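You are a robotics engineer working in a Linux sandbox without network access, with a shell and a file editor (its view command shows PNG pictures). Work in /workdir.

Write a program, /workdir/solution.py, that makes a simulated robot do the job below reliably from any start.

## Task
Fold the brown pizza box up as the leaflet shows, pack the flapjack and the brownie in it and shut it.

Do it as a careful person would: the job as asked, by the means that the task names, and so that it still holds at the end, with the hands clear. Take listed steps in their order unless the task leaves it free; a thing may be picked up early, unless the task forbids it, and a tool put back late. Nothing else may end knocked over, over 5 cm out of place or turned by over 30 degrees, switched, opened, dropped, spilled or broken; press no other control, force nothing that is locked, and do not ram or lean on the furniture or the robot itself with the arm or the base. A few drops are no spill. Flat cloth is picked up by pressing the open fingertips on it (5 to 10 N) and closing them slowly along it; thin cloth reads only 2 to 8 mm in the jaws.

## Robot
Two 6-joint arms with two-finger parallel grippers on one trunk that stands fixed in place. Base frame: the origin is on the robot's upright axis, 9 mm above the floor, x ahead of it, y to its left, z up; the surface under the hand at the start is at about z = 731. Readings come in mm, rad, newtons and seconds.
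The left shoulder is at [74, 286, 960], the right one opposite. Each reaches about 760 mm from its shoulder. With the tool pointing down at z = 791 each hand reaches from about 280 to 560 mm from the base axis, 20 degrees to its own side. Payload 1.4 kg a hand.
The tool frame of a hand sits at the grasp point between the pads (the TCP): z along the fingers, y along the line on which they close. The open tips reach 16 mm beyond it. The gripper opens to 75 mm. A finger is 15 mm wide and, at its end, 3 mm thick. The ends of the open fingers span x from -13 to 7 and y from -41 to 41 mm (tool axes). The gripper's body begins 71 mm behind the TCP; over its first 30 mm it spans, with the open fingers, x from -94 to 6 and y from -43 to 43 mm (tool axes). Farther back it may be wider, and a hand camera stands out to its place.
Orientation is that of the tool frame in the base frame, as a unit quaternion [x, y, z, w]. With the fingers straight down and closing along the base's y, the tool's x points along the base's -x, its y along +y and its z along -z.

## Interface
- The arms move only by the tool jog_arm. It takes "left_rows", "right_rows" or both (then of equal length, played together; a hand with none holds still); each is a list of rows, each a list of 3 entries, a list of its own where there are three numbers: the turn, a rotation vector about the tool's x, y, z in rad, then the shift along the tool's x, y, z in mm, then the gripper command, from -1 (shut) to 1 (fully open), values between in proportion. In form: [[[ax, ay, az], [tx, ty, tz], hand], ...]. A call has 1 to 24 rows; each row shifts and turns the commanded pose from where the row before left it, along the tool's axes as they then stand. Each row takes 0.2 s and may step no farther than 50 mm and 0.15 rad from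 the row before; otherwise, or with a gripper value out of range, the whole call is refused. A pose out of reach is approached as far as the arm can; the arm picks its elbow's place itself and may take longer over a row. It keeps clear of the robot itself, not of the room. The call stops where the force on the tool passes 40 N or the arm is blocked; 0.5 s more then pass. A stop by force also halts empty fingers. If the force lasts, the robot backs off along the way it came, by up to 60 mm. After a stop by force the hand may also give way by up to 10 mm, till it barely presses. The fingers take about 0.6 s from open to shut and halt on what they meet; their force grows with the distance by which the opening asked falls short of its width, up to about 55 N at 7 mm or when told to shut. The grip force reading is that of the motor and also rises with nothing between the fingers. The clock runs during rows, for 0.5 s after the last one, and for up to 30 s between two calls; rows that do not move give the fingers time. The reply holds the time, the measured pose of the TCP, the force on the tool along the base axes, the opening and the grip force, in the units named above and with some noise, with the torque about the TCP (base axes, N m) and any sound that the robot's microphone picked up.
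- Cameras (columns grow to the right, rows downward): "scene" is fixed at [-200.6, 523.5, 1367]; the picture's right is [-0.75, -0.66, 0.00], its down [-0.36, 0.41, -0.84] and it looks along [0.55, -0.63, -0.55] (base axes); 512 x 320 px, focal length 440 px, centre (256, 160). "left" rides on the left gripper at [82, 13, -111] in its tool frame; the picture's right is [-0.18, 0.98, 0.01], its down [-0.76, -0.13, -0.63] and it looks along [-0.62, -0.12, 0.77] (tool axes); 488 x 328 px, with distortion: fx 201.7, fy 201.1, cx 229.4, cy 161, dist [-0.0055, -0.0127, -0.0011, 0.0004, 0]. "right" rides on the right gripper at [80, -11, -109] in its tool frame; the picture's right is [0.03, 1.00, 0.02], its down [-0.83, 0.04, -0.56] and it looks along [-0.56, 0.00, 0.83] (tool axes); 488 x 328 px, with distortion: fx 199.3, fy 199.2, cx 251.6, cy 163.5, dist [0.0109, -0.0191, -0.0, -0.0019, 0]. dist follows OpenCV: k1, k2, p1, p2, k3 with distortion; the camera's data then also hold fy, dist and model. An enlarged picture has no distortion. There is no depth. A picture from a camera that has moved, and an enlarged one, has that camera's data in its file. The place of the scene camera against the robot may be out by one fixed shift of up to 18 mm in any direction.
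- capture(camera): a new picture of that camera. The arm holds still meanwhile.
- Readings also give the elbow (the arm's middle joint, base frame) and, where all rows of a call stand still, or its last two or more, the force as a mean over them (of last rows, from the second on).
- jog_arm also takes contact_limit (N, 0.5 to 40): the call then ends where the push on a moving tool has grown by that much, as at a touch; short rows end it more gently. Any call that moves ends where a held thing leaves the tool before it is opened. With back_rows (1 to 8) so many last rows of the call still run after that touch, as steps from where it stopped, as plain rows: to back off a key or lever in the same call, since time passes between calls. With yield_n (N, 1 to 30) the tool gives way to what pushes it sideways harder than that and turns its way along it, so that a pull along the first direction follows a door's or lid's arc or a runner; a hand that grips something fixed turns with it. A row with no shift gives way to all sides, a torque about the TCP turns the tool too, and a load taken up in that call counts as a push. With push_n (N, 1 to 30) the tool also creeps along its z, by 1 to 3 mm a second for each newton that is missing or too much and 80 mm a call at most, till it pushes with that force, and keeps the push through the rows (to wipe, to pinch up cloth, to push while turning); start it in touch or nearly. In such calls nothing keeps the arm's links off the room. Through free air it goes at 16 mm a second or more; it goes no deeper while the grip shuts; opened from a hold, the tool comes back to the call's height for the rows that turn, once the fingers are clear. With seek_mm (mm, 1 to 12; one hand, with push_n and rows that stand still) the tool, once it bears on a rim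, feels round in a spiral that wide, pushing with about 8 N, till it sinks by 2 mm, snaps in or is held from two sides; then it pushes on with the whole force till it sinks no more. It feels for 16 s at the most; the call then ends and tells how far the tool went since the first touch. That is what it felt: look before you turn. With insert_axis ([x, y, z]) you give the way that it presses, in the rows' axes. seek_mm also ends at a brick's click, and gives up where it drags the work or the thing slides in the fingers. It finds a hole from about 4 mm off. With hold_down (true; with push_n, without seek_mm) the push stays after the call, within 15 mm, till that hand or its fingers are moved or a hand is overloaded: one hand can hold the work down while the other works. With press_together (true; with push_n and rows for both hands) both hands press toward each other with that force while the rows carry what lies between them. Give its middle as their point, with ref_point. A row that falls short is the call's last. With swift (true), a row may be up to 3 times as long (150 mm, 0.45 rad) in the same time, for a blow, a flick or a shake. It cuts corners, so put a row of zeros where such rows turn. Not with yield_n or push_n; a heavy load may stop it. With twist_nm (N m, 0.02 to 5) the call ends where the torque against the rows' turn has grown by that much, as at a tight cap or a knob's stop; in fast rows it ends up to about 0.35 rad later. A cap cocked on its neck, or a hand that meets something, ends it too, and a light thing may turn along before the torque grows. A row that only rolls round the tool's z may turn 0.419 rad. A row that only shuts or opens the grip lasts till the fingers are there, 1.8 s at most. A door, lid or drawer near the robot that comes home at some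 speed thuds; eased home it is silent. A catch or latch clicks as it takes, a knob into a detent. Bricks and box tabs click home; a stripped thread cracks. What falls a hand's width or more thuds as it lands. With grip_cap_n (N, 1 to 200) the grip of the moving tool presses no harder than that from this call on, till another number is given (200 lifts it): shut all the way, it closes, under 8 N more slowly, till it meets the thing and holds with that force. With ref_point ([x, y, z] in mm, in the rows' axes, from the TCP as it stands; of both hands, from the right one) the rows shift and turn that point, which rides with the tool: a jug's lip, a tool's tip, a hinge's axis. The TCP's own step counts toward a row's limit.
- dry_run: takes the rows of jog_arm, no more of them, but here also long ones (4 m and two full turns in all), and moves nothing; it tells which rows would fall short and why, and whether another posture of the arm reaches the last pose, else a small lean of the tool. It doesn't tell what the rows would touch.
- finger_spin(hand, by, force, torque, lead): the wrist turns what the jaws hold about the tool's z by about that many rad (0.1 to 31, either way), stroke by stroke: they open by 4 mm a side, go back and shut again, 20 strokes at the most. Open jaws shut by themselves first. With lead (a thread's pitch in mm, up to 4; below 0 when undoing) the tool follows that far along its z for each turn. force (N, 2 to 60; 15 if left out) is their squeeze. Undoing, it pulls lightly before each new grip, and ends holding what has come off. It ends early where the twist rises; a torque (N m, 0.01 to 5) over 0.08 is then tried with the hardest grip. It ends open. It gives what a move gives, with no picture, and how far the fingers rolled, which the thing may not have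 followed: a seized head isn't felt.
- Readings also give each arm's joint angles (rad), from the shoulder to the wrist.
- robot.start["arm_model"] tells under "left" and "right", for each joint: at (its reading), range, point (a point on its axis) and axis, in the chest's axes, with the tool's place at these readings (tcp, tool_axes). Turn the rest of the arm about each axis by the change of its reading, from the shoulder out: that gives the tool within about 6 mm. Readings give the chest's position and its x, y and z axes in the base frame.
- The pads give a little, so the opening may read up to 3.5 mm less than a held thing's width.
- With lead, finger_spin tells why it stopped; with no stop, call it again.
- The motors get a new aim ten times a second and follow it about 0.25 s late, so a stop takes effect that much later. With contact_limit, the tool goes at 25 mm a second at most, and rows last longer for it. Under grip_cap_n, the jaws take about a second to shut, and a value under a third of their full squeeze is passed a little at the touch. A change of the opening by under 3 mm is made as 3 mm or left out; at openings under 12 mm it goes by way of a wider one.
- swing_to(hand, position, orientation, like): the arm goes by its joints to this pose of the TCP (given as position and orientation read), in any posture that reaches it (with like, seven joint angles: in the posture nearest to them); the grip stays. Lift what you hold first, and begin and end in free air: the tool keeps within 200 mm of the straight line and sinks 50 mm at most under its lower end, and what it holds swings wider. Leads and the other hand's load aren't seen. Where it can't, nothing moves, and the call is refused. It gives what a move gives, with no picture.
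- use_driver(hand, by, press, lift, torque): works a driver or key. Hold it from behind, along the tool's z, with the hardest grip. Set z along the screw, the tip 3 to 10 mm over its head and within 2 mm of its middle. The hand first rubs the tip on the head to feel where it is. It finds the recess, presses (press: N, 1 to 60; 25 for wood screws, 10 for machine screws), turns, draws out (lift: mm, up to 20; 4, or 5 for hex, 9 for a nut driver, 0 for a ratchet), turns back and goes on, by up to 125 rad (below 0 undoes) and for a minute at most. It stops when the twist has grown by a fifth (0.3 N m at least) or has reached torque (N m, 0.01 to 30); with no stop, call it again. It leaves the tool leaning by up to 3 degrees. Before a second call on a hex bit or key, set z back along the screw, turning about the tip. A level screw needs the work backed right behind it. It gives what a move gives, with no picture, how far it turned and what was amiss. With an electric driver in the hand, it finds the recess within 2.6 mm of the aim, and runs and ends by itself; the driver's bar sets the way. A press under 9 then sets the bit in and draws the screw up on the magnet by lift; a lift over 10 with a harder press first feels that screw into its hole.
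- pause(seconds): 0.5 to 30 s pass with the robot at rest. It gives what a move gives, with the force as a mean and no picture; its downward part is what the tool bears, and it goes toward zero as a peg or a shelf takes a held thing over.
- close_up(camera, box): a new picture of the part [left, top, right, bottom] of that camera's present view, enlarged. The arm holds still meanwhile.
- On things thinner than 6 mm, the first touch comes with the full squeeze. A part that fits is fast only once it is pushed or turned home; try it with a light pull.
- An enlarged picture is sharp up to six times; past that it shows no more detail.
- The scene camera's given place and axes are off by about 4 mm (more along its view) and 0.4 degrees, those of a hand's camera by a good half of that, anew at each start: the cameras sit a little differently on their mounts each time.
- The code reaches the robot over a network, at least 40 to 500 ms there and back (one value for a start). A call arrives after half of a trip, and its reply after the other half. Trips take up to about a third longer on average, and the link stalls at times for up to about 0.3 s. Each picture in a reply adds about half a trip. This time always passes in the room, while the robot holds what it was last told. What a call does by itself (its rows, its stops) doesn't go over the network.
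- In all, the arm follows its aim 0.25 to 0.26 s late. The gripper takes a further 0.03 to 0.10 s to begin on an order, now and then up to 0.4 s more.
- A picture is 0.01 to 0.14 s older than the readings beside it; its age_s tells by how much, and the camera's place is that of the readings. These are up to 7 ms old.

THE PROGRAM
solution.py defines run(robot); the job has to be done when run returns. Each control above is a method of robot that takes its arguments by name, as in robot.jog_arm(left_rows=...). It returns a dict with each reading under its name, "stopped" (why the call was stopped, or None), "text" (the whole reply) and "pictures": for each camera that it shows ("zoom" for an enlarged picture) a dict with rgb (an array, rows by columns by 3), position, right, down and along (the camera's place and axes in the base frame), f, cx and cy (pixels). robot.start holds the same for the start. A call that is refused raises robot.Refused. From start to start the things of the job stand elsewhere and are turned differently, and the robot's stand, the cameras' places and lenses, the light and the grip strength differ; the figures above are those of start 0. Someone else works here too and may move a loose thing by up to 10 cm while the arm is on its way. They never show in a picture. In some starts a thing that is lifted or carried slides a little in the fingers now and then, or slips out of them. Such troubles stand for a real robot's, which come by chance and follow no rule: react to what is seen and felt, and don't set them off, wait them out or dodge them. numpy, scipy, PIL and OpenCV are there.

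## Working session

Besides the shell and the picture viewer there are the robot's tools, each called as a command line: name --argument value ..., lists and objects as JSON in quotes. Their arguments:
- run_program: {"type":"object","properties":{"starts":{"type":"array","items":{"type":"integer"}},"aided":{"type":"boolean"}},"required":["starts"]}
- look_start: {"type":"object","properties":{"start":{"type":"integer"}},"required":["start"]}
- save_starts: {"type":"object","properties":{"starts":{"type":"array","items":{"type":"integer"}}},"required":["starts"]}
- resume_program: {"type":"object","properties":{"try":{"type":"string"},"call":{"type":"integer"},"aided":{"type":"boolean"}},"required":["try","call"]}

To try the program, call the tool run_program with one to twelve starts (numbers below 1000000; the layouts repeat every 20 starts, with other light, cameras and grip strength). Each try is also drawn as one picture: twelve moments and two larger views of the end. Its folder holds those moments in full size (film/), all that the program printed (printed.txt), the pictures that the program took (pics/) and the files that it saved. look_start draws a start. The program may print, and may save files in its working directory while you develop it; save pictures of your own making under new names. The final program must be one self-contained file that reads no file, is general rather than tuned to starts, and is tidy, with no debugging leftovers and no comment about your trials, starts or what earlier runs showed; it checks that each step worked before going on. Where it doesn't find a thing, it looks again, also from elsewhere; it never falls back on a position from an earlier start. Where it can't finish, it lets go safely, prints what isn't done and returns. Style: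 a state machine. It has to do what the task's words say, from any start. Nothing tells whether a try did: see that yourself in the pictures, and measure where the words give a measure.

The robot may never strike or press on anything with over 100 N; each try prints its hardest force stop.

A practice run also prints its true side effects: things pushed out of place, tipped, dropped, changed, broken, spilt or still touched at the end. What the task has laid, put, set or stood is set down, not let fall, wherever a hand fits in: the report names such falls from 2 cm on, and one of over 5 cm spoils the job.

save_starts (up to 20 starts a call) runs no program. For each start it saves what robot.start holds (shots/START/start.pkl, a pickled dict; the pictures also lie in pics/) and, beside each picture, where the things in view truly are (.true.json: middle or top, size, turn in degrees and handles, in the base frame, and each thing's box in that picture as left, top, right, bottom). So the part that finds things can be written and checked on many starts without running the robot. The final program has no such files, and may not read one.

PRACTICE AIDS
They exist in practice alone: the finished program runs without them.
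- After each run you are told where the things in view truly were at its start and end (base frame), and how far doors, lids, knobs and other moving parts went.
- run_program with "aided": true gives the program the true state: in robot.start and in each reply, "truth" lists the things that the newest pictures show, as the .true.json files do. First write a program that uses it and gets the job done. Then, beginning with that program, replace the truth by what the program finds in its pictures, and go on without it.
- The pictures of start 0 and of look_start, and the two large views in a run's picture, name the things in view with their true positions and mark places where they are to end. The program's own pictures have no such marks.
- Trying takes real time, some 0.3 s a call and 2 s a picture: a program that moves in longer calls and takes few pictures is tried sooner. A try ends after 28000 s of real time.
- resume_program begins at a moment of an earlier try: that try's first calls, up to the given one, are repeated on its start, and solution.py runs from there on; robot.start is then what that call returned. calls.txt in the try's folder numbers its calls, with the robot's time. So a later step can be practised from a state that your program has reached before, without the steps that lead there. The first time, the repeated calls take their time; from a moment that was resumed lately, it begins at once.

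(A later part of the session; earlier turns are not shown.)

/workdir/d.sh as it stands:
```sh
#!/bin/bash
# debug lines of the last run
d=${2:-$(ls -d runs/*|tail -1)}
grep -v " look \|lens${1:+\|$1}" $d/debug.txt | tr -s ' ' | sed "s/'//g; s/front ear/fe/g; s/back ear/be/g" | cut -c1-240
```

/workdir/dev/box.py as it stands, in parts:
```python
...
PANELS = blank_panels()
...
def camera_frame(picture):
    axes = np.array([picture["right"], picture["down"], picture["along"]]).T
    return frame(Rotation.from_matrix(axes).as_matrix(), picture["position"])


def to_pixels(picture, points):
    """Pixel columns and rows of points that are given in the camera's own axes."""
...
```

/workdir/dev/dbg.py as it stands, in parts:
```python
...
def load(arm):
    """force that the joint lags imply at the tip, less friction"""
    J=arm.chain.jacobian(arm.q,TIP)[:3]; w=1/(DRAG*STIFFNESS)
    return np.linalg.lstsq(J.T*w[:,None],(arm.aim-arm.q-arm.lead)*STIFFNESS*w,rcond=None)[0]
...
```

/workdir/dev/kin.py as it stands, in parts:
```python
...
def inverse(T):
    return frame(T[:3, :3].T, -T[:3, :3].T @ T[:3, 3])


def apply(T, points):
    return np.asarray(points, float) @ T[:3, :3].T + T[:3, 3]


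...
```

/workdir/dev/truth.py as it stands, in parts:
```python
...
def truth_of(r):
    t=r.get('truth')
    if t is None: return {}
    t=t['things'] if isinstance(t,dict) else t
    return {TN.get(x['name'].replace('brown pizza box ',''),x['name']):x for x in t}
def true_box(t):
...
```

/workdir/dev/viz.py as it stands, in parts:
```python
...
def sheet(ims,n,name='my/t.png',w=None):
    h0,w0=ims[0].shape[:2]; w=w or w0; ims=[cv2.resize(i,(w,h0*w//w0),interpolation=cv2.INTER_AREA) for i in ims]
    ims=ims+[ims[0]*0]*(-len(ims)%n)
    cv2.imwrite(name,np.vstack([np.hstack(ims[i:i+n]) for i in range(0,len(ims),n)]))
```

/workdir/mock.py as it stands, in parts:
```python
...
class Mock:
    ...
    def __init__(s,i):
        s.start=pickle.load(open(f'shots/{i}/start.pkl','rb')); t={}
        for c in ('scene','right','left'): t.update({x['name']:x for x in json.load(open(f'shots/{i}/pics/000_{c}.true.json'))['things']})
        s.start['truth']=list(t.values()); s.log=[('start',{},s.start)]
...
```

View /workdir/my/t.png

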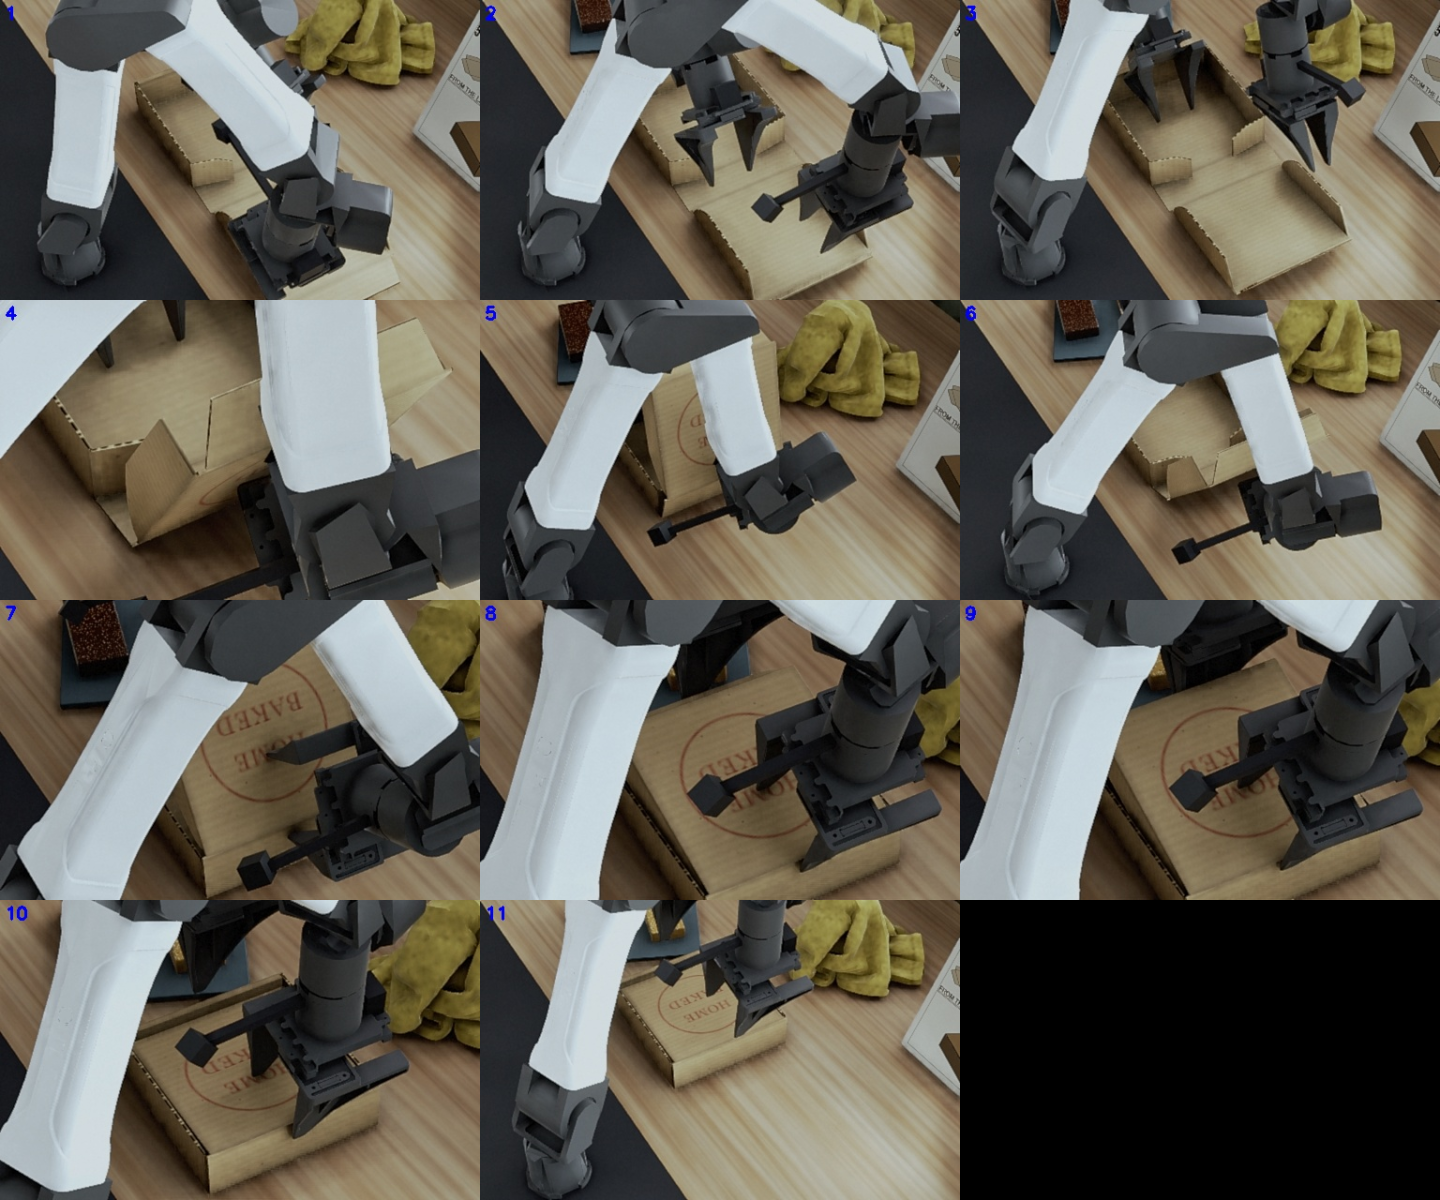

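```bash
cd /workdir; ./d.sh 'choose' | sed 's/fe.: [0-9]*,* *//g;s/\(top\|inner\|front\|side.\): [0-9]*,* *//g;s/ lag.*//' | head -36; cat dev/see.py
```

```text
[398] sn001 
[398] box [-18.2 65.7 0.4] 4.8 tilt 0 {wing-: 91, be+: 81, be-: 75, wing+: 91, }
[409] pry flap 62.8
[411] box [-18.3 68.8 0.5] 4.8 tilt 0 {flap: 19, wing-: 91, wing+: 91, be-: 75, be+: 81, }
[423] follow 0 [5.1 3. 0. ] [-1.7 -4.5 -4. ] 22 0 -0 g1.5
[424] follow 1 [ 4.6 2.3 -0.3] [-1.6 -2.8 -4. ] 38 0 -0 g2.0
[425] follow 2 [ 4.3 1.7 -0.7] [-0.8 -1.4 -3.8] 53 0 -0 g3.3
[426] follow 3 [ 4.2 1.3 -1. ] [-3.4 -1. -3.4] 76 0 -0 g1.3
[427] follow 4 [ 3.8 0.9 -1.3] [ 3.4 -3.1 -2. ] 80 0 -0 g2.6
[428] follow 5 [ 4.2 0. -1.4] [ 2.8 -2.3 -1.3] 101 0 -0 g1.0
[428] bent flap 101 0 -0 g1.0
[431] box [-18.2 69.3 0.5] 4.6 tilt 0 {flap: 51, be-: 75, wing-: 91, wing+: 91, be+: 81, }
[432] sn002 
[432] checkpoint s_flap call 432
[441] grip box [-18.3 69.2 0.3] 4.5 tilt 0 {wing+: 91, flap: 51, be+: 81, be-: 75} tip [ 82.4 -256.9 23.8] err [ 0.4 -2. 3.9] F [-0.5 -0.3 4.9]
[442] up box [-18.3 69.3 0.3] 4.6 tilt 0 {wing+: 90, lid: 32, flap: 51, be+: 81, be-: 75} tip [ 81.6 -215.2 102.6] err [-0.3 -8.7 5.4] F [-6.6 -8.7 2.9]
[443] box [-18.3 69.2 0.3] 4.5 tilt 0 {wing+: 91, lid: 8, be+: 81, be-: 75, flap: 51}
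[444] sn003 
[444] checkpoint s_lift call 444
[453] under box [-18.3 69.7 0.3] 4.7 tilt 0 {lid: 47, back: 9, be-: 75, be+: 81, wing-: 91} tip [ 4.6 -157.6 21.6] err [-0.2 -2.2 -1. ] F [-1. -2.8 3.4]
[454] wedge box [-18.3 69.7 0.3] 4.7 tilt 0 {back: 9, lid: 50, be-: 75, be+: 81, wing-: 91} tip [ -2.4 -139.4 3.3] err [-7.1 4.2 2. ] F [ 0.3 -4.5 4. ]
[455] sn004 
[456] follow 0 [4. 6. 0.] [ 0.7 -8.4 -12.3] 15 45 nan 81 75 g40.8
[457] follow 0 [ 4.1 2.9 -1.6] [ -0.1 -6.9 -10.8] 15 45 nan 81 75 g39.9
[458] follow 1 [ 4.1 1. -2. ] [ 3.1 -1.7 -3.1] 16 44 nan 81 76 g39.8
[459] follow 2 [ 4.6 1. -2. ] [8.1 2.9 2.7] 17 45 nan 81 77 g40.4
[460] follow 2 [ 5.9 2.4 -1.7] [7.1 2.9 2.5] 18 44 nan 81 77 g39.6
[461] follow 2 [ 7.1 3.7 -1.3] [6.5 2.7 2.5] 19 44 nan 81 78 g40.1
[462] follow 2 [ 8.1 5.1 -1. ] [3.7 1.7 2.2] 21 41 nan 81 79 g40.0
[463] follow 3 [ 8.7 5.9 -0.7] [ 4.3 -4.8 -2.6] 25 38 nan 81 80 g39.6
[464] follow 4 [ 9.4 3.6 -1.1] [-8.7 1.4 -2.4] 53 32 nan 86 86 g40.2
[465] follow 5 [ 7.7 4.1 -1.4] [-5.5 -1.6 -8.7] 64 26 nan 87 87 g40.2
[466] follow 6 [ 6.3 3.6 -2. ] [-0.7 0.5 -8.6] 71 26 nan 88 88 g40.0
[466] top box [-19.3 83.9 0.3] 4.9 tilt 0 {back: 71, be-: 88, be+: 88, lid: 26, wing-: 91} tip [ -3.9 -94.9 46.4] err [-8.7 0.8 0.4] F [ 0.6 -6.7 -1.1]
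[467] sn005 
[469] box [-19.2 84.1 0.4] 5.0 tilt 0 {lid: 22, back: 27, wing-: 91, wing+: 91, be-: 82, }
from box import *  #DEV
from scipy import ndimage

PIECE = 18.0


def box_lines():
    """Short pieces of all lines of the card: (panel, kind, end, end, outward direction)."""
    lines = []
    for name, (parent, point, way, outline) in PANELS.items():
        corners = np.array(outline, float)
        spin = np.sign(cv2.contourArea(corners.astype(np.float32), True))
        hinges = [(n, np.array(p[1]), np.array(p[2])) for n, p in PANELS.items() if name in (n, p[0]) and p[0]]
        for a, b in zip(corners, np.roll(corners, -1, 0)):
            out = unit([b[1] - a[1], a[0] - b[0]]) * spin
            on = [n for n, p, d in hinges if abs((a - p) @ d) < 0.1 and abs((b - p) @ d) < 0.1]
            if on == [name]:
                lines.append((name, "crease", a, b, out))
            elif not on:
                lines.append((name, "edge", a, b, out))
    for s in (1, -1):
        lines.append(("floor", "slot", np.array([29.0 * s, 84.8]), np.array([66.0 * s, 84.8]), np.array([0, 1.0])))
    pieces = []
    for name, kind, a, b, out in lines:
        count = int(np.linalg.norm(b - a) / PIECE + 0.45)
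        stops = np.linspace(a, b, count + 1)
        pieces += [(name, kind, p, q, out) for p, q in zip(stops[:-1], stops[1:])]
    return pieces


LINES = box_lines()


def hidden(points, eye, frames):
    """Which points of the box have a panel between them and the eye."""
    covered = np.zeros(len(points), bool)
    for name, T in frames.items():
        back = inverse(T)
        local, origin = apply(back, points), apply(back, eye)
        face = CARD if origin[2] > CARD / 2 else 0.0
        behind = (local[:, 2] - face) * np.sign(origin[2] - face) < -0.3
        outline = np.array(PANELS[name][3], np.float32)
        for i in np.flatnonzero(behind & ~covered):
            hit = origin + (local[i] - origin) * (face - origin[2]) / (local[i, 2] - origin[2])
            covered[i] = cv2.pointPolygonTest(outline, (float(hit[0]), float(hit[1])), True) > 0.2
    return covered


def visible_lines(angles, eye):
    """The pieces that an eye (in the box's axes) should see: panel, dark line or not, and ends on the blank."""
    frames = panel_frames(angles)
    eyes = {name: apply(inverse(T), eye) for name, T in frames.items()}
    found, middles = [], []
    for name, kind, a, b, out in LINES:
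        view = unit(eyes[name] - [*(a + b) / 2, CARD / 2])
        height, dark = (CARD if view[2] > 0 else 0.0), True
        if kind == "crease":
            bent = angles.get(name, 0.0)
            if bent > 25:
                height, dark = CARD / 2, False
        elif kind == "edge":
            u, v = (a + b) / 2
            cut = 86 < abs(u) < 91 and FLOOR_V < abs(v) < 141 and abs(out[0]) > 0.9
            flat = abs(angles.get("side+" if u > 0 else "side-", 0)) + abs(angles.get("front" if v > 0 else "back", 0)) < 8
            if cut and flat:
                if "ear" not in name:
                    continue
                a, b = a + 1.4 * out, b + 1.4 * out
            elif view[:2] @ out > 0.25:
                height = CARD / 2
            else:
                dark = False
        found.append((name, dark, np.array([[*a, height], [*b, height]])))
        middle = apply(frames[name], [*(a + b) / 2, height])
        middles.append(middle + unit(eye - middle) * (5.0 if kind == "crease" else 0.5))
    covered = hidden(np.array(middles), eye, frames)
    return [piece for piece, gone in zip(found, covered) if not gone]


def prepare(picture):
    """Adds a logarithmic colour picture and a mask of what is neither gripper nor border."""
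    rgb = picture["rgb"].astype(np.float32)
    smooth = cv2.GaussianBlur(rgb, (0, 0), 1.0)
    level = np.percentile(smooth[..., 0], 75)
    warmth = (smooth[..., 0] - smooth[..., 2]) / (smooth[..., 0] + 12)
    grey = (smooth[..., 0] < 0.16 * level) | ((smooth[..., 0] < 0.5 * level) & (warmth < 0.2))
    grey = cv2.morphologyEx(grey.astype(np.uint8), cv2.MORPH_OPEN, np.ones((5, 5)))
    picture["free"] = 1.0 - cv2.dilate(grey, np.ones((9, 9))).astype(np.float32)
    picture["log"] = np.log(rgb + 12)
    return picture


def line_responses(picture, ends, dark, widths, reach):
    """For each piece, how much the picture looks like its line at each sideways offset (half pixels)."""
    along = ends[:, 1] - ends[:, 0]
    normal = unit(along[:, ::-1] * [1, -1])
    pad = 16
    offsets = np.arange(-2 * reach - pad, 2 * reach + pad + 1) / 2
    shares = np.linspace(0.08, 0.92, 12)
    grid = (ends[:, None, None, 0] + shares[None, :, None, None] * along[:, None, None]
            + offsets[None, None, :, None] * normal[:, None, None]).astype(np.float32)
    flat = grid.reshape(-1, len(offsets), 2)
    strips = cv2.remap(picture["log"], flat, None, cv2.INTER_LINEAR, borderMode=cv2.BORDER_REPLICATE)
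    profiles = strips.reshape(len(ends), len(shares), -1, 3).mean(1)
    free = cv2.remap(picture["free"], flat, None, cv2.INTER_NEAREST).reshape(len(ends), len(shares), -1).mean(1) > 0.9
    responses = np.zeros(free.shape)
    for i, profile in enumerate(profiles):
        sigma = np.clip(0.9 * widths[i], 1.8, 7.0)
        ridge = ndimage.gaussian_filter1d(profile.mean(1) - profile.mean(), sigma, order=2) * sigma ** 2 * 2.5
        if dark[i]:
            strength = np.maximum(ridge, 0)
        else:
            slope = ndimage.gaussian_filter1d(profile, 2.0, axis=0, order=1) * 5.0
            grey = slope.mean(1)
            strength = np.sqrt(grey ** 2 + 4 * ((slope - grey[:, None]) ** 2).sum(1))
        peaks = (strength >= np.roll(strength, 1)) & (strength > np.roll(strength, -1)) & free[i]
        near = ndimage.maximum_filter1d(strength * free[i], 17)
        responses[i] = peaks * strength ** 2 / (strength ** 2 + 0.05 ** 2) * strength / (near + 1e-6)
    return responses[:, pad:-pad], free[:, pad:-pad], normal


def fit_lines(picture, pieces, place, prior, start=None, spread=None, rounds=3):
    """Fits parameters so that the pieces, put before the camera by place(parameters), lie on the picture's lines.

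    The parameters are 0 with covariance prior beforehand. Gives them with their covariance and each piece's match.
    """
    rng = np.random.default_rng(0)
    count = len(prior)
    x = np.zeros(count) if start is None else start.copy()
    weight = np.linalg.inv(prior)
    spread = prior if spread is None else spread
    steps = 0.02 * np.sqrt(np.diag(prior))
    match, seen = np.zeros(len(pieces)), np.zeros(len(pieces), bool)
    size = picture["rgb"].shape[1::-1]
    for _ in range(rounds):
        points = place(x)
        ends = to_pixels(picture, points)
        middle = ends.mean(1)
        use = ((points[..., 2].min(1) > 40) & (np.linalg.norm(ends[:, 1] - ends[:, 0], axis=1) > 3)
               & (middle > -10).all(1) & (middle < np.add(size, 10)).all(1))
        if use.sum() < 6:
            return x, prior, match * 0, seen
        ends, middle = ends[use], middle[use]
        shifts = np.stack([(to_pixels(picture, place(x + d)[use]).mean(1) - middle) / d.sum()
                           for d in np.diag(steps)], -1)
        normal = unit((ends[:, 1] - ends[:, 0])[:, ::-1] * [1, -1])
        A = np.einsum("ni,nij->nj", normal, shifts)
        scatter = np.sqrt(np.einsum("ni,ij,nj->n", A, spread, A))
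        reach = int(np.clip(3 * np.percentile(scatter, 90), 8, 90))
        scale = picture["f"] / points[use].mean(1)[:, 2]
        dark = np.array([piece[1] for piece in pieces])[use]
        peaks, free, _ = line_responses(picture, ends, dark, CARD * scale, reach)
        rows = np.arange(len(A))
        noise = np.hypot(0.5, 0.6 * scale)
        shift, cover = np.zeros(count), spread
        while True:
            blur = max(np.median(np.sqrt(np.einsum("ni,ij,nj->n", A, cover, A))) / 4, np.median(noise))
            lags = np.arange(-int(5 * blur), int(5 * blur) + 1) / 2
            ridge = np.exp(ndimage.grey_dilation(np.log(peaks + 1e-3), structure=[-0.5 * (lags / blur) ** 2]))
            ridge = np.where(free, ridge, np.maximum(ridge, 0.15))
            tries = rng.multivariate_normal(shift, cover, 3000)
            columns = np.clip(np.rint(2 * (tries @ A.T + reach)).astype(int), 0, 4 * reach)
            score = ridge[rows, columns].sum(1) - 0.25 * np.einsum("ki,ij,kj->k", tries + x, weight, tries + x)
            best = tries[np.argsort(score)[-60:]]
            shift, cover = best[-15:].mean(0), 0.6 * np.cov(best.T).reshape(count, count) + 0.15 * cover
            if blur <= np.median(noise):
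                break
        offsets = np.arange(-2 * reach, 2 * reach + 1) / 2
        for slack in (3.0, 2.5, 2.0, 1.5, 1.5):
            likely = peaks * np.exp(-0.5 * ((offsets - (A @ shift)[:, None]) / (slack * noise[:, None])) ** 2)
            strength = likely.max(1)
            W = A.T * strength / (2 * noise ** 2)
            covariance = np.linalg.inv(W @ A + weight)
            shift = covariance @ (W @ offsets[likely.argmax(1)] - weight @ x)
        x = x + shift
        spread = 0.12 * spread + 6 * covariance
        match[:], seen[:] = 0, False
        match[use] = strength
        seen[use] = free[rows, np.clip(np.rint(2 * (A @ shift + reach)).astype(int), 0, 4 * reach)]
    return x, covariance, match, seen
```

```bash
cd /workdir; cat dev/kin.py dev/clear.py dev/truth.py dev/viz.py show.py
```

```text
import re
import numpy as np
import cv2
from scipy.spatial.transform import Rotation

JOINTS = [0, 1, 3, 4, 5, 6]


def turn(vector):
    """Rotation matrix of a rotation vector."""
    return cv2.Rodrigues(np.asarray(vector, float))[0]


def turn_vector(matrix):
    return Rotation.from_matrix(matrix).as_rotvec()


def frame(rotation=np.eye(3), origin=(0, 0, 0)):
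    T = np.eye(4)
    T[:3, :3], T[:3, 3] = rotation, origin
    return T


def about(point, axis, angle):
    """Rigid turn about a line."""
    R = turn(np.asarray(axis) * angle)
    return frame(R, point - R @ point)


def inverse(T):
    return frame(T[:3, :3].T, -T[:3, :3].T @ T[:3, 3])


def apply(T, points):
    return np.asarray(points, float) @ T[:3, :3].T + T[:3, 3]


def unit(vector):
    vector = np.asarray(vector, float)
    return vector / np.linalg.norm(vector, axis=-1, keepdims=True)


def twist(T):
    return np.r_[turn_vector(T[:3, :3]), T[:3, 3]]


def blend(A, B, share):
    """The pose that lies a share of the way from A to B."""
    return frame(A[:3, :3] @ turn(share * turn_vector(A[:3, :3].T @ B[:3, :3])),
                 A[:3, 3] + share * (B[:3, 3] - A[:3, 3]))


class Chain:
    """Kinematics of one arm: a yaw joint, three parallel pitch joints, a side tilt and a roll."""

    def __init__(self, model, chest):
        points = np.array(model["point"])[JOINTS] + chest
        axes = unit(np.array(model["axis"])[JOINTS])
        tool = frame(np.array(model["tool_axes"]).T, np.array(model["tcp"]) + chest)
        for j, angle in enumerate(np.array(model["at"])[JOINTS]):
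            back = about(points[j], axes[j], -angle)
            points[j + 1:] = apply(back, points[j + 1:])
            axes[j + 1:] = axes[j + 1:] @ back[:3, :3].T
            tool = back @ tool
        self.points, self.axes = points, np.round(axes)
        self.tool = frame(np.round(tool[:3, :3]), tool[:3, 3])
        self.limits = np.array(model["range"])[JOINTS]
        wrist = np.array([points[3, 0], points[3, 1], points[4, 2]])
        self.wrist = apply(inverse(self.tool), wrist)

    def links(self, q):
        """The rigid motion of each link away from the zero posture."""
        T, moved = np.eye(4), []
        for point, axis, angle in zip(self.points, self.axes, q):
            T = T @ about(point, axis, angle)
            moved.append(T)
        return moved

    def pose(self, q):
        return self.links(q)[-1] @ self.tool

    def jacobian(self, q, point=(0, 0, 0)):
        """Motion (mm, rad; base axes) of a point of the tool for each joint's turn."""
        moved = self.links(q)
        tip = apply(moved[-1] @ self.tool, point)
        axes = np.array([T[:3, :3] @ a for T, a in zip(moved, self.axes)])
        points = np.array([apply(T, p) for T, p in zip(moved, self.points)])
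        return np.vstack([np.cross(axes, tip - points).T, axes.T])

    def solve(self, T):
        """Joint angles for a tool pose, elbow up; they may lie outside the joints' ranges."""
        P, R = self.points, T[:3, :3]
        w = apply(T, self.wrist) - [P[0, 0], P[0, 1], P[1, 2]]
        yaw = np.arctan2(w[1], w[0])
        local = turn([0, 0, -yaw]) @ R
        z = local[:, 2]
        pitch = np.arctan2(z[0], z[2]) % (2 * np.pi)
        tilt = np.arccos(np.clip(z[1] * self.tool[1, 2], -1, 1))
        rest = (turn([0, pitch, 0]) @ turn(self.axes[4] * tilt)).T @ local @ self.tool[:3, :3].T
        roll = np.arctan2(rest[0, 2], rest[0, 0]) * self.axes[5, 1]
        last = P[4, 2] - P[3, 2]
        out = np.hypot(w[0], w[1]) - (P[1, 0] - P[0, 0]) - last * np.sin(pitch)
        up = w[2] - last * np.cos(pitch)
        upper, fore = P[2, 2] - P[1, 2], np.linalg.norm(P[3] - P[2])
        bend = np.arccos(np.clip((out ** 2 + up ** 2 - upper ** 2 - fore ** 2) / (2 * upper * fore), -1, 1))
        shoulder = np.arctan2(out, up) - np.arctan2(fore * np.sin(bend), upper + fore * np.cos(bend))
        elbow = bend - np.arctan2(P[3, 0] - P[2, 0], P[3, 2] - P[2, 2])
        return np.array([yaw * self.axes[0, 2], shoulder, elbow, pitch - shoulder - elbow, tilt, roll])

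    def margin(self, q):
        """Angle left to the nearest joint end or to the stretched elbow."""
        return min((q - self.limits[:, 0]).min(), (self.limits[:, 1] - q).min(), q[2] - 0.5)
from box import *  #DEV


def beads(a, b, radius_a, radius_b=None):
    """Spheres (x, y, z, radius) in a row from a to b."""
    radius_b = radius_a if radius_b is None else radius_b
    count = int(np.linalg.norm(np.subtract(b, a)) / (0.5 * (radius_a + radius_b) + 3)) + 2
    return np.linspace([*a, radius_a], [*b, radius_b], count)


FINGER = np.vstack([
    beads((4.5, 1.3, 14.7), (3, 3, -14), 1.3, 3), beads((-4.5, 1.3, 14.7), (-48, 4, -30), 1.3, 4),
    beads((-48, 4, -30), (-88, 6, -54), 4, 6), beads((3, 3, -14), (3, 3, -56), 3), beads((3, 3.5, -14), (2, 20, -56), 3, 4),
    beads((-12, 3.3, -8), (-25, 12, -50), 3.3, 12), beads((0, 18, -62), (-88, 10, -62), 7)])
PALM = np.vstack([beads((x, -33, -80), (x, 33, -80), 14) for x in (-7, -32, -57, -82)]
                 + [beads((-44, 0, -110), (-44, 0, -175), 31)])


def arm_spheres(arm, q, opening):
    """The fingers, and the rest of the hand and arm, as spheres at these joint readings."""
    T, chain = arm.corrected(q), arm.chain
    lens = arm.lens[:3, 3] - 11 * arm.lens[:3, 2]
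    finger = FINGER + [0, opening / 2, 0, 0]
    hand = np.vstack([finger, finger * [1, -1, 1, 1], PALM, beads((-15, 0, lens[2]), lens, 6), [[*lens, 17]]])
    hand[:, :3] = apply(T, hand[:, :3])
    moved = chain.links(q)
    elbow, wrist, motor = (apply(moved[j], chain.points[j]) + arm.errors[3:6] for j in (2, 3, 4))
    motor += moved[4][:3, :3] @ [-20, 0, 0]
    return np.vstack([hand, beads(elbow, wrist, 42), [[*motor, 38]]])


def panel_gaps(spheres, frames):
    """For each panel, the distance from it of each sphere (box axes)."""
    gaps = {}
    for name, T in frames.items():
        local = apply(inverse(T), spheres[:, :3])
        normals, offsets = HULLS[name]
        beside = np.maximum((local[:, :2] @ normals.T + offsets).max(1), 0)
        gaps[name] = np.hypot(beside, np.maximum(np.abs(local[:, 2] - CARD / 2) - CARD / 2, 0)) - spheres[:, 3]
    return gaps


def sphere_gap(some, others):
    return (cdist(some[:, :3], others[:, :3]) - some[:, 3:] - others[:, 3]).min()


def trunk_gap(spheres):
    """Distance from the shelf that the arms stand on."""
    out = np.abs(spheres[:, :3] - [0, 0, 840]) - [150, 440, 25]
    return (np.linalg.norm(np.maximum(out, 0), axis=1) + np.minimum(out.max(1), 0) - spheres[:, 3]).min()


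from scipy.spatial import ConvexHull
from scipy.spatial.distance import cdist
HULLS = {name: (lambda e: (e[:, :2], e[:, 2]))(ConvexHull(panel[3]).equations) for name, panel in PANELS.items()}
from box import *  #DEV
from scipy.optimize import least_squares
TN={'brown pizza box':'floor','front wall':'front','wall top':'top','inner wall':'inner','back wall':'back','lid':'lid','lid flap':'flap'}
for a,b in (('left','+'),('right','-')):
    TN.update({a+' side':'side'+b,a+' front ear':'front ear'+b,a+' back ear':'back ear'+b,a+' lid wing':'wing'+b})
def truth_of(r):
    t=r.get('truth')
    if t is None: return {}
    t=t['things'] if isinstance(t,dict) else t
    return {TN.get(x['name'].replace('brown pizza box ',''),x['name']):x for x in t}
def true_box(t):
    b=t['floor']; ang={n:x['now'] for n,x in t.items() if 'now' in x}
    F=panel_frames(ang)
    piv={'wing+':(WING_U,-226.3),'wing-':(-WING_U,-226.3)}
    ok=[n for n in ang if PANELS[n][0]=='floor' or (PANELS[n][0] in ang and (PANELS[PANELS[n][0]][0] in ang or PANELS[PANELS[n][0]][0]=='floor'))]
    A=np.array([[0,0,1.5]]+[apply(F[n],[*piv.get(n,PANELS[n][1]),1.5]) for n in ok]);B=np.array([b['centre']]+[t[n]['pivot'] for n in ok])
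    y0=np.radians(b['yaw']-180)
    f=lambda x:np.r_[(apply(frame(turn([0,0,x[3]]),x[:3]),A)-B).ravel(),(x[3]-y0)*50]
    x=least_squares(f,[*b['centre'],y0]).x
    return frame(turn([0,0,x[3]]),x[:3]),ang
from see import *
def overlay(pic,pts,match=None,k=2,col=None):
    im=cv2.resize(pic['rgb'][...,::-1],None,fx=k,fy=k,interpolation=cv2.INTER_CUBIC)
    e=(to_pixels(pic,pts)+.5)*k-.5
    for i,(a,b) in enumerate(e):
        if pts[i,:,2].min()<30 or abs(e[i]).max()>4000: continue
        m=1 if match is None else min(1,match[i]*2)
        a,b=a+(b-a)*.3,a+(b-a)*.7
        cv2.line(im,tuple((a*16).astype(int)),tuple((b*16).astype(int)),col or ((255,60,0) if m>.5 else (0,0,255)),1,cv2.LINE_AA,4)
    return im
def sheet(ims,n,name='my/t.png',w=None):
    h0,w0=ims[0].shape[:2]; w=w or w0; ims=[cv2.resize(i,(w,h0*w//w0),interpolation=cv2.INTER_AREA) for i in ims]
    ims=ims+[ims[0]*0]*(-len(ims)%n)
    cv2.imwrite(name,np.vstack([np.hstack(ims[i:i+n]) for i in range(0,len(ims),n)]))
import sys,glob,cv2,os,numpy as np
# usage: show.py [run-dir-glob|-] pattern|numbers cols width
sys.path.insert(0,'dev')
from viz import sheet
d=sorted(glob.glob('runs/*' if sys.argv[1]=='-' else 'runs/*'+sys.argv[1]))[-1]
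a=sys.argv[2]
fs=sorted(glob.glob(d+'/'+a+'*.jpg')) if a in('sn','ov') else [glob.glob(d+'/??%03d.jpg'%int(n))[0] for n in a.split(',')]
sheet([cv2.imread(f) for f in fs],int(sys.argv[3]),w=int(sys.argv[4]))
```

```bash
cd /workdir; cat > /tmp/cs.py <<'E'
import sys; sys.path.insert(0,'dev')
from viz import *
import pickle
ims=[]
for i in range(20):
    s=pickle.load(open(f'shots/{i}/start.pkl','rb'))
    im=s['pictures'][sys.argv[1]]['rgb'][...,::-1].copy(); cv2.putText(im,str(i),(5,25),0,.8,(0,0,255),2); ims.append(cv2.resize(im,(488,328)))
sheet(ims,5,w=380)
E
python3 /tmp/cs.py right
```

```text
(no output)
```

View /workdir/my/t.png

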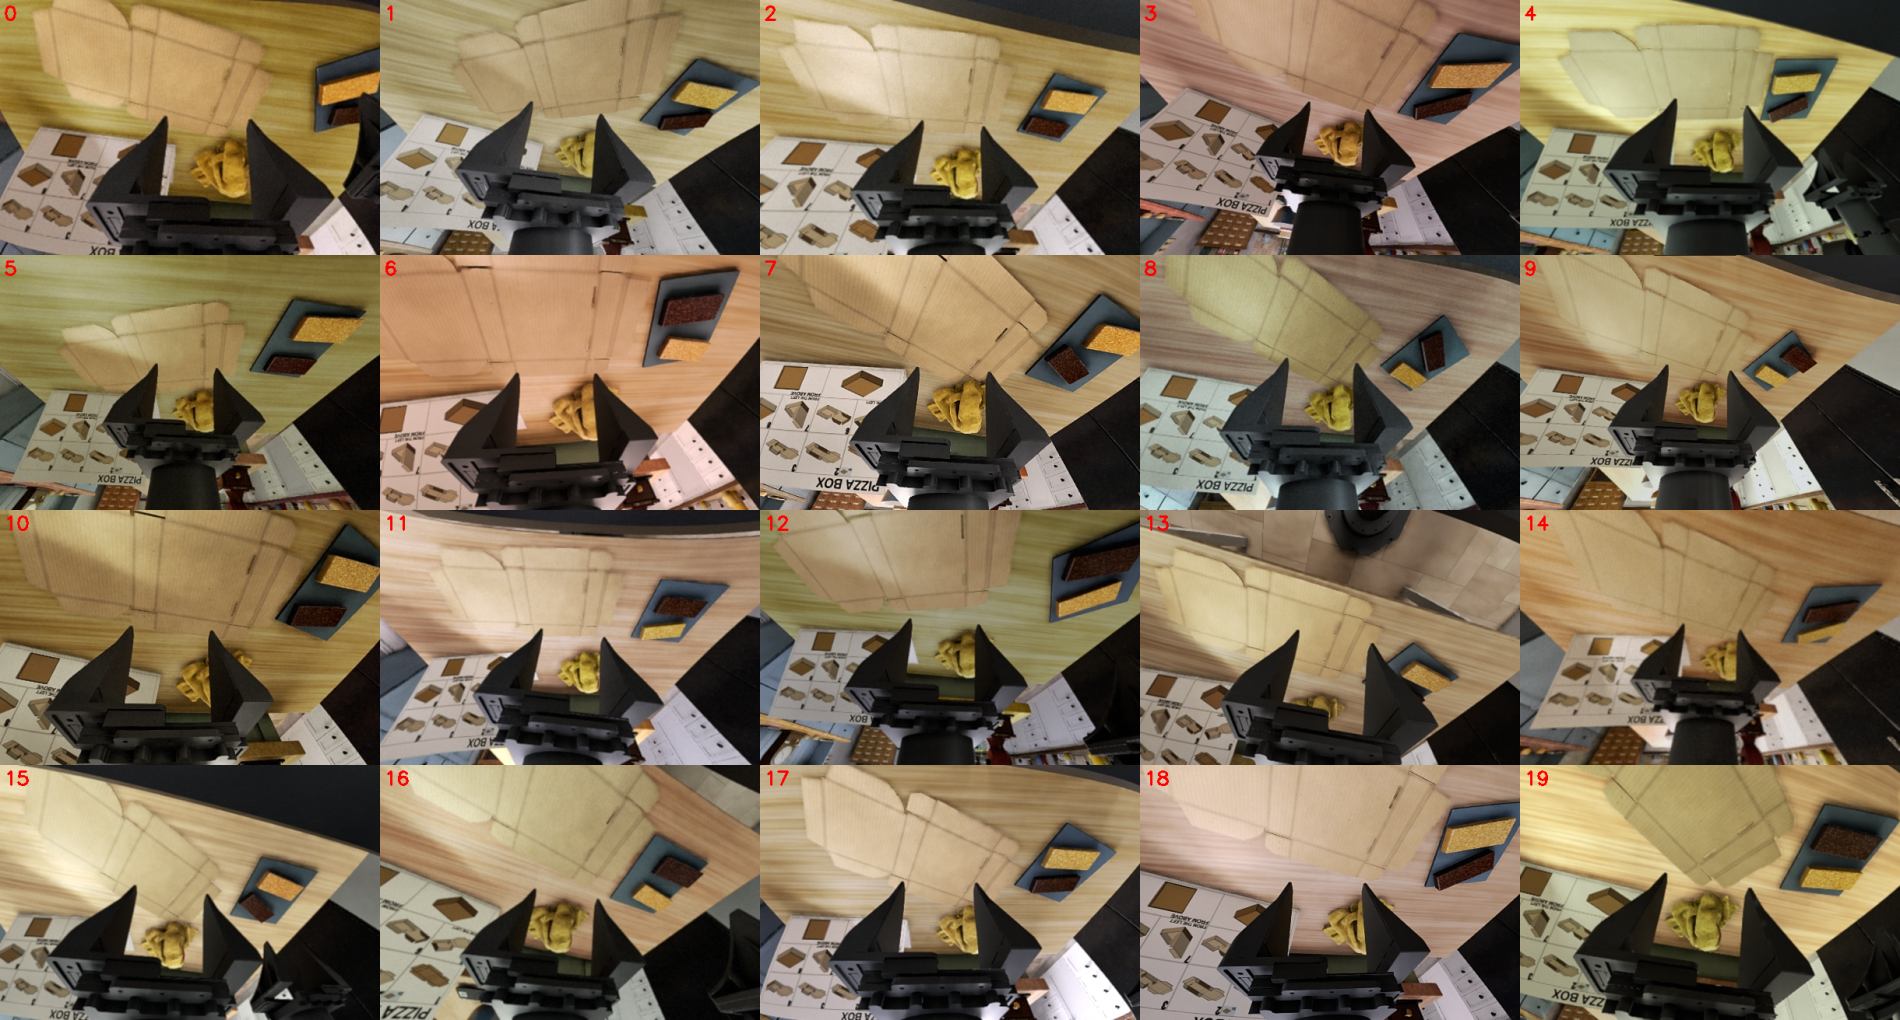

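```bash
cd /workdir; cat > /tmp/lay.py <<'E'
import sys; sys.path.insert(0,'dev')
from viz import *
from truth import *
import pickle,json
def things(i):
    t={}
    for c in ('scene','right','left'): t.update({x['name']:x for x in json.load(open(f'shots/{i}/pics/000_{c}.true.json'))['things']})
    return truth_of({'truth':list(t.values())})
if __name__=='__main__':
    t=things(9)
    for n,x in t.items():
        if 'now' not in x: print(n,{k:v for k,v in x.items() if k not in('name','box','picture_box')})
E
python3 /tmp/lay.py | cut -c1-400
```

```text
floor {'centre': [367.0, -165.0, 742.0], 'size': [173.0, 183.0, 3.0], 'yaw': 173.0, 'tilt': 0, 'foot_top_z': [741.0, 744.0]}
flapjack {'centre': [423.0, 169.0, 761.0], 'size': [125.0, 52.0, 20.0], 'yaw': 75.0, 'tilt': 0, 'foot_top_z': [751.0, 771.0]}
brown pizza box inside {'top': [367.0, -167.0, 744.0], 'size': [146.0, 146.0], 'yaw': 173.0}
brownie {'centre': [338.0, 215.0, 761.0], 'size': [125.0, 52.0, 20.0], 'yaw': -106.0, 'tilt': 0, 'foot_top_z': [751.0, 771.0]}
```

```bash
cd /workdir; cat > /tmp/top.py <<'E'
import sys; sys.path.insert(0,'/tmp')
from lay import *
ims=[]
for i in range(20):
    s=pickle.load(open(f'shots/{i}/start.pkl','rb')); t=things(i); B,_=true_box(t)
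    xs=np.arange(700,100,-2.3); ys=np.arange(420,-660,-2.3)
    G=np.stack(np.broadcast_arrays(xs[:,None],ys[None],B[2,3]),-1)
    best=None
    for c in ('scene','right','left'):
        p=s['pictures'][c]; 
        if c!='scene': continue
        im=cv2.remap(p['rgb'],to_pixels(p,apply(inverse(camera_frame(p)),G)).astype('f'),None,1)[...,::-1].copy()
    px=lambda P:np.c_[(420-P[:,1])/2.3,(700-P[:,0])/2.3].astype(int)
    for n,pn in PANELS.items():
        cv2.polylines(im,[px(np.array(pn[3])+[355,-150])],True,(255,0,0),1)
    cv2.putText(im,str(i),(5,25),0,.8,(0,0,255),2); ims.append(im)
    print(i,[ (n,t[n]['centre'][:2],t[n]['yaw'],t[n]['size']) for n in('flapjack','brownie') if n in t])
sheet(ims,4)
E
python3 /tmp/top.py | sed 's/\.0//g'
```

```text
0 [('flapjack', [310, 154], 110, [125, 52, 20]), ('brownie', [377, 212], -80, [125, 52, 20])]
1 [('flapjack', [328, 160], 92, [125, 52, 20]), ('brownie', [411, 185], -68, [125, 52, 20])]
2 [('flapjack', [279, 183], 91, [125, 52, 20]), ('brownie', [364, 166], 86, [125, 52, 20])]
3 [('flapjack', [302, 97], 99, [125, 52, 20]), ('brownie', [388, 106], -59, [125, 52, 20])]
4 [('flapjack', [279, 164], 104, [125, 52, 20]), ('brownie', [369, 189], 129, [125, 52, 20])]
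5 [('flapjack', [276, 184], 91, [125, 52, 20]), ('brownie', [376, 166], 90, [125, 52, 20])]
6 [('flapjack', [415, 131], -98, [125, 52, 20]), ('brownie', [321, 99], 96, [125, 52, 20])]
7 [('flapjack', [320, 155], 88, [125, 52, 20]), ('brownie', [398, 92], -120, [125, 52, 20])]
8 [('flapjack', [433, 126], -116, [125, 52, 20]), ('brownie', [348, 159], -142, [125, 52, 20])]
9 [('flapjack', [423, 169], 75, [125, 52, 20]), ('brownie', [338, 215], -106, [125, 52, 20])]
10 [('flapjack', [280, 139], 86, [125, 52, 20]), ('brownie', [376, 116], -88, [125, 52, 20])]
11 [('flapjack', [405, 179], -80, [125, 52, 20]), ('brownie', [319, 189], -95, [125, 52, 20])]
12 [('flapjack', [314, 243], 129, [125, 52, 20]), ('brownie', [237, 198], 112, [125, 52, 20])]
13 [('flapjack', [472, 216], -104, [125, 52, 20]), ('brownie', [554, 197], 69, [125, 52, 20])]
14 [('flapjack', [440, 160], 121, [125, 52, 20]), ('brownie', [362, 132], 105, [125, 52, 20])]
15 [('flapjack', [303, 223], 81, [125, 52, 20]), ('brownie', [392, 197], 62, [125, 52, 20])]
16 [('flapjack', [414, 131], -102, [125, 52, 20]), ('brownie', [321, 139], -93, [125, 52, 20])]
17 [('flapjack', [319, 177], 92, [125, 52, 20]), ('brownie', [400, 180], -80, [125, 52, 20])]
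18 [('flapjack', [317, 106], 102, [125, 52, 20]), ('brownie', [402, 126], -57, [125, 52, 20])]
19 [('flapjack', [379, 190], 98, [125, 52, 20]), ('brownie', [294, 164], -88, [125, 52, 20])]
```

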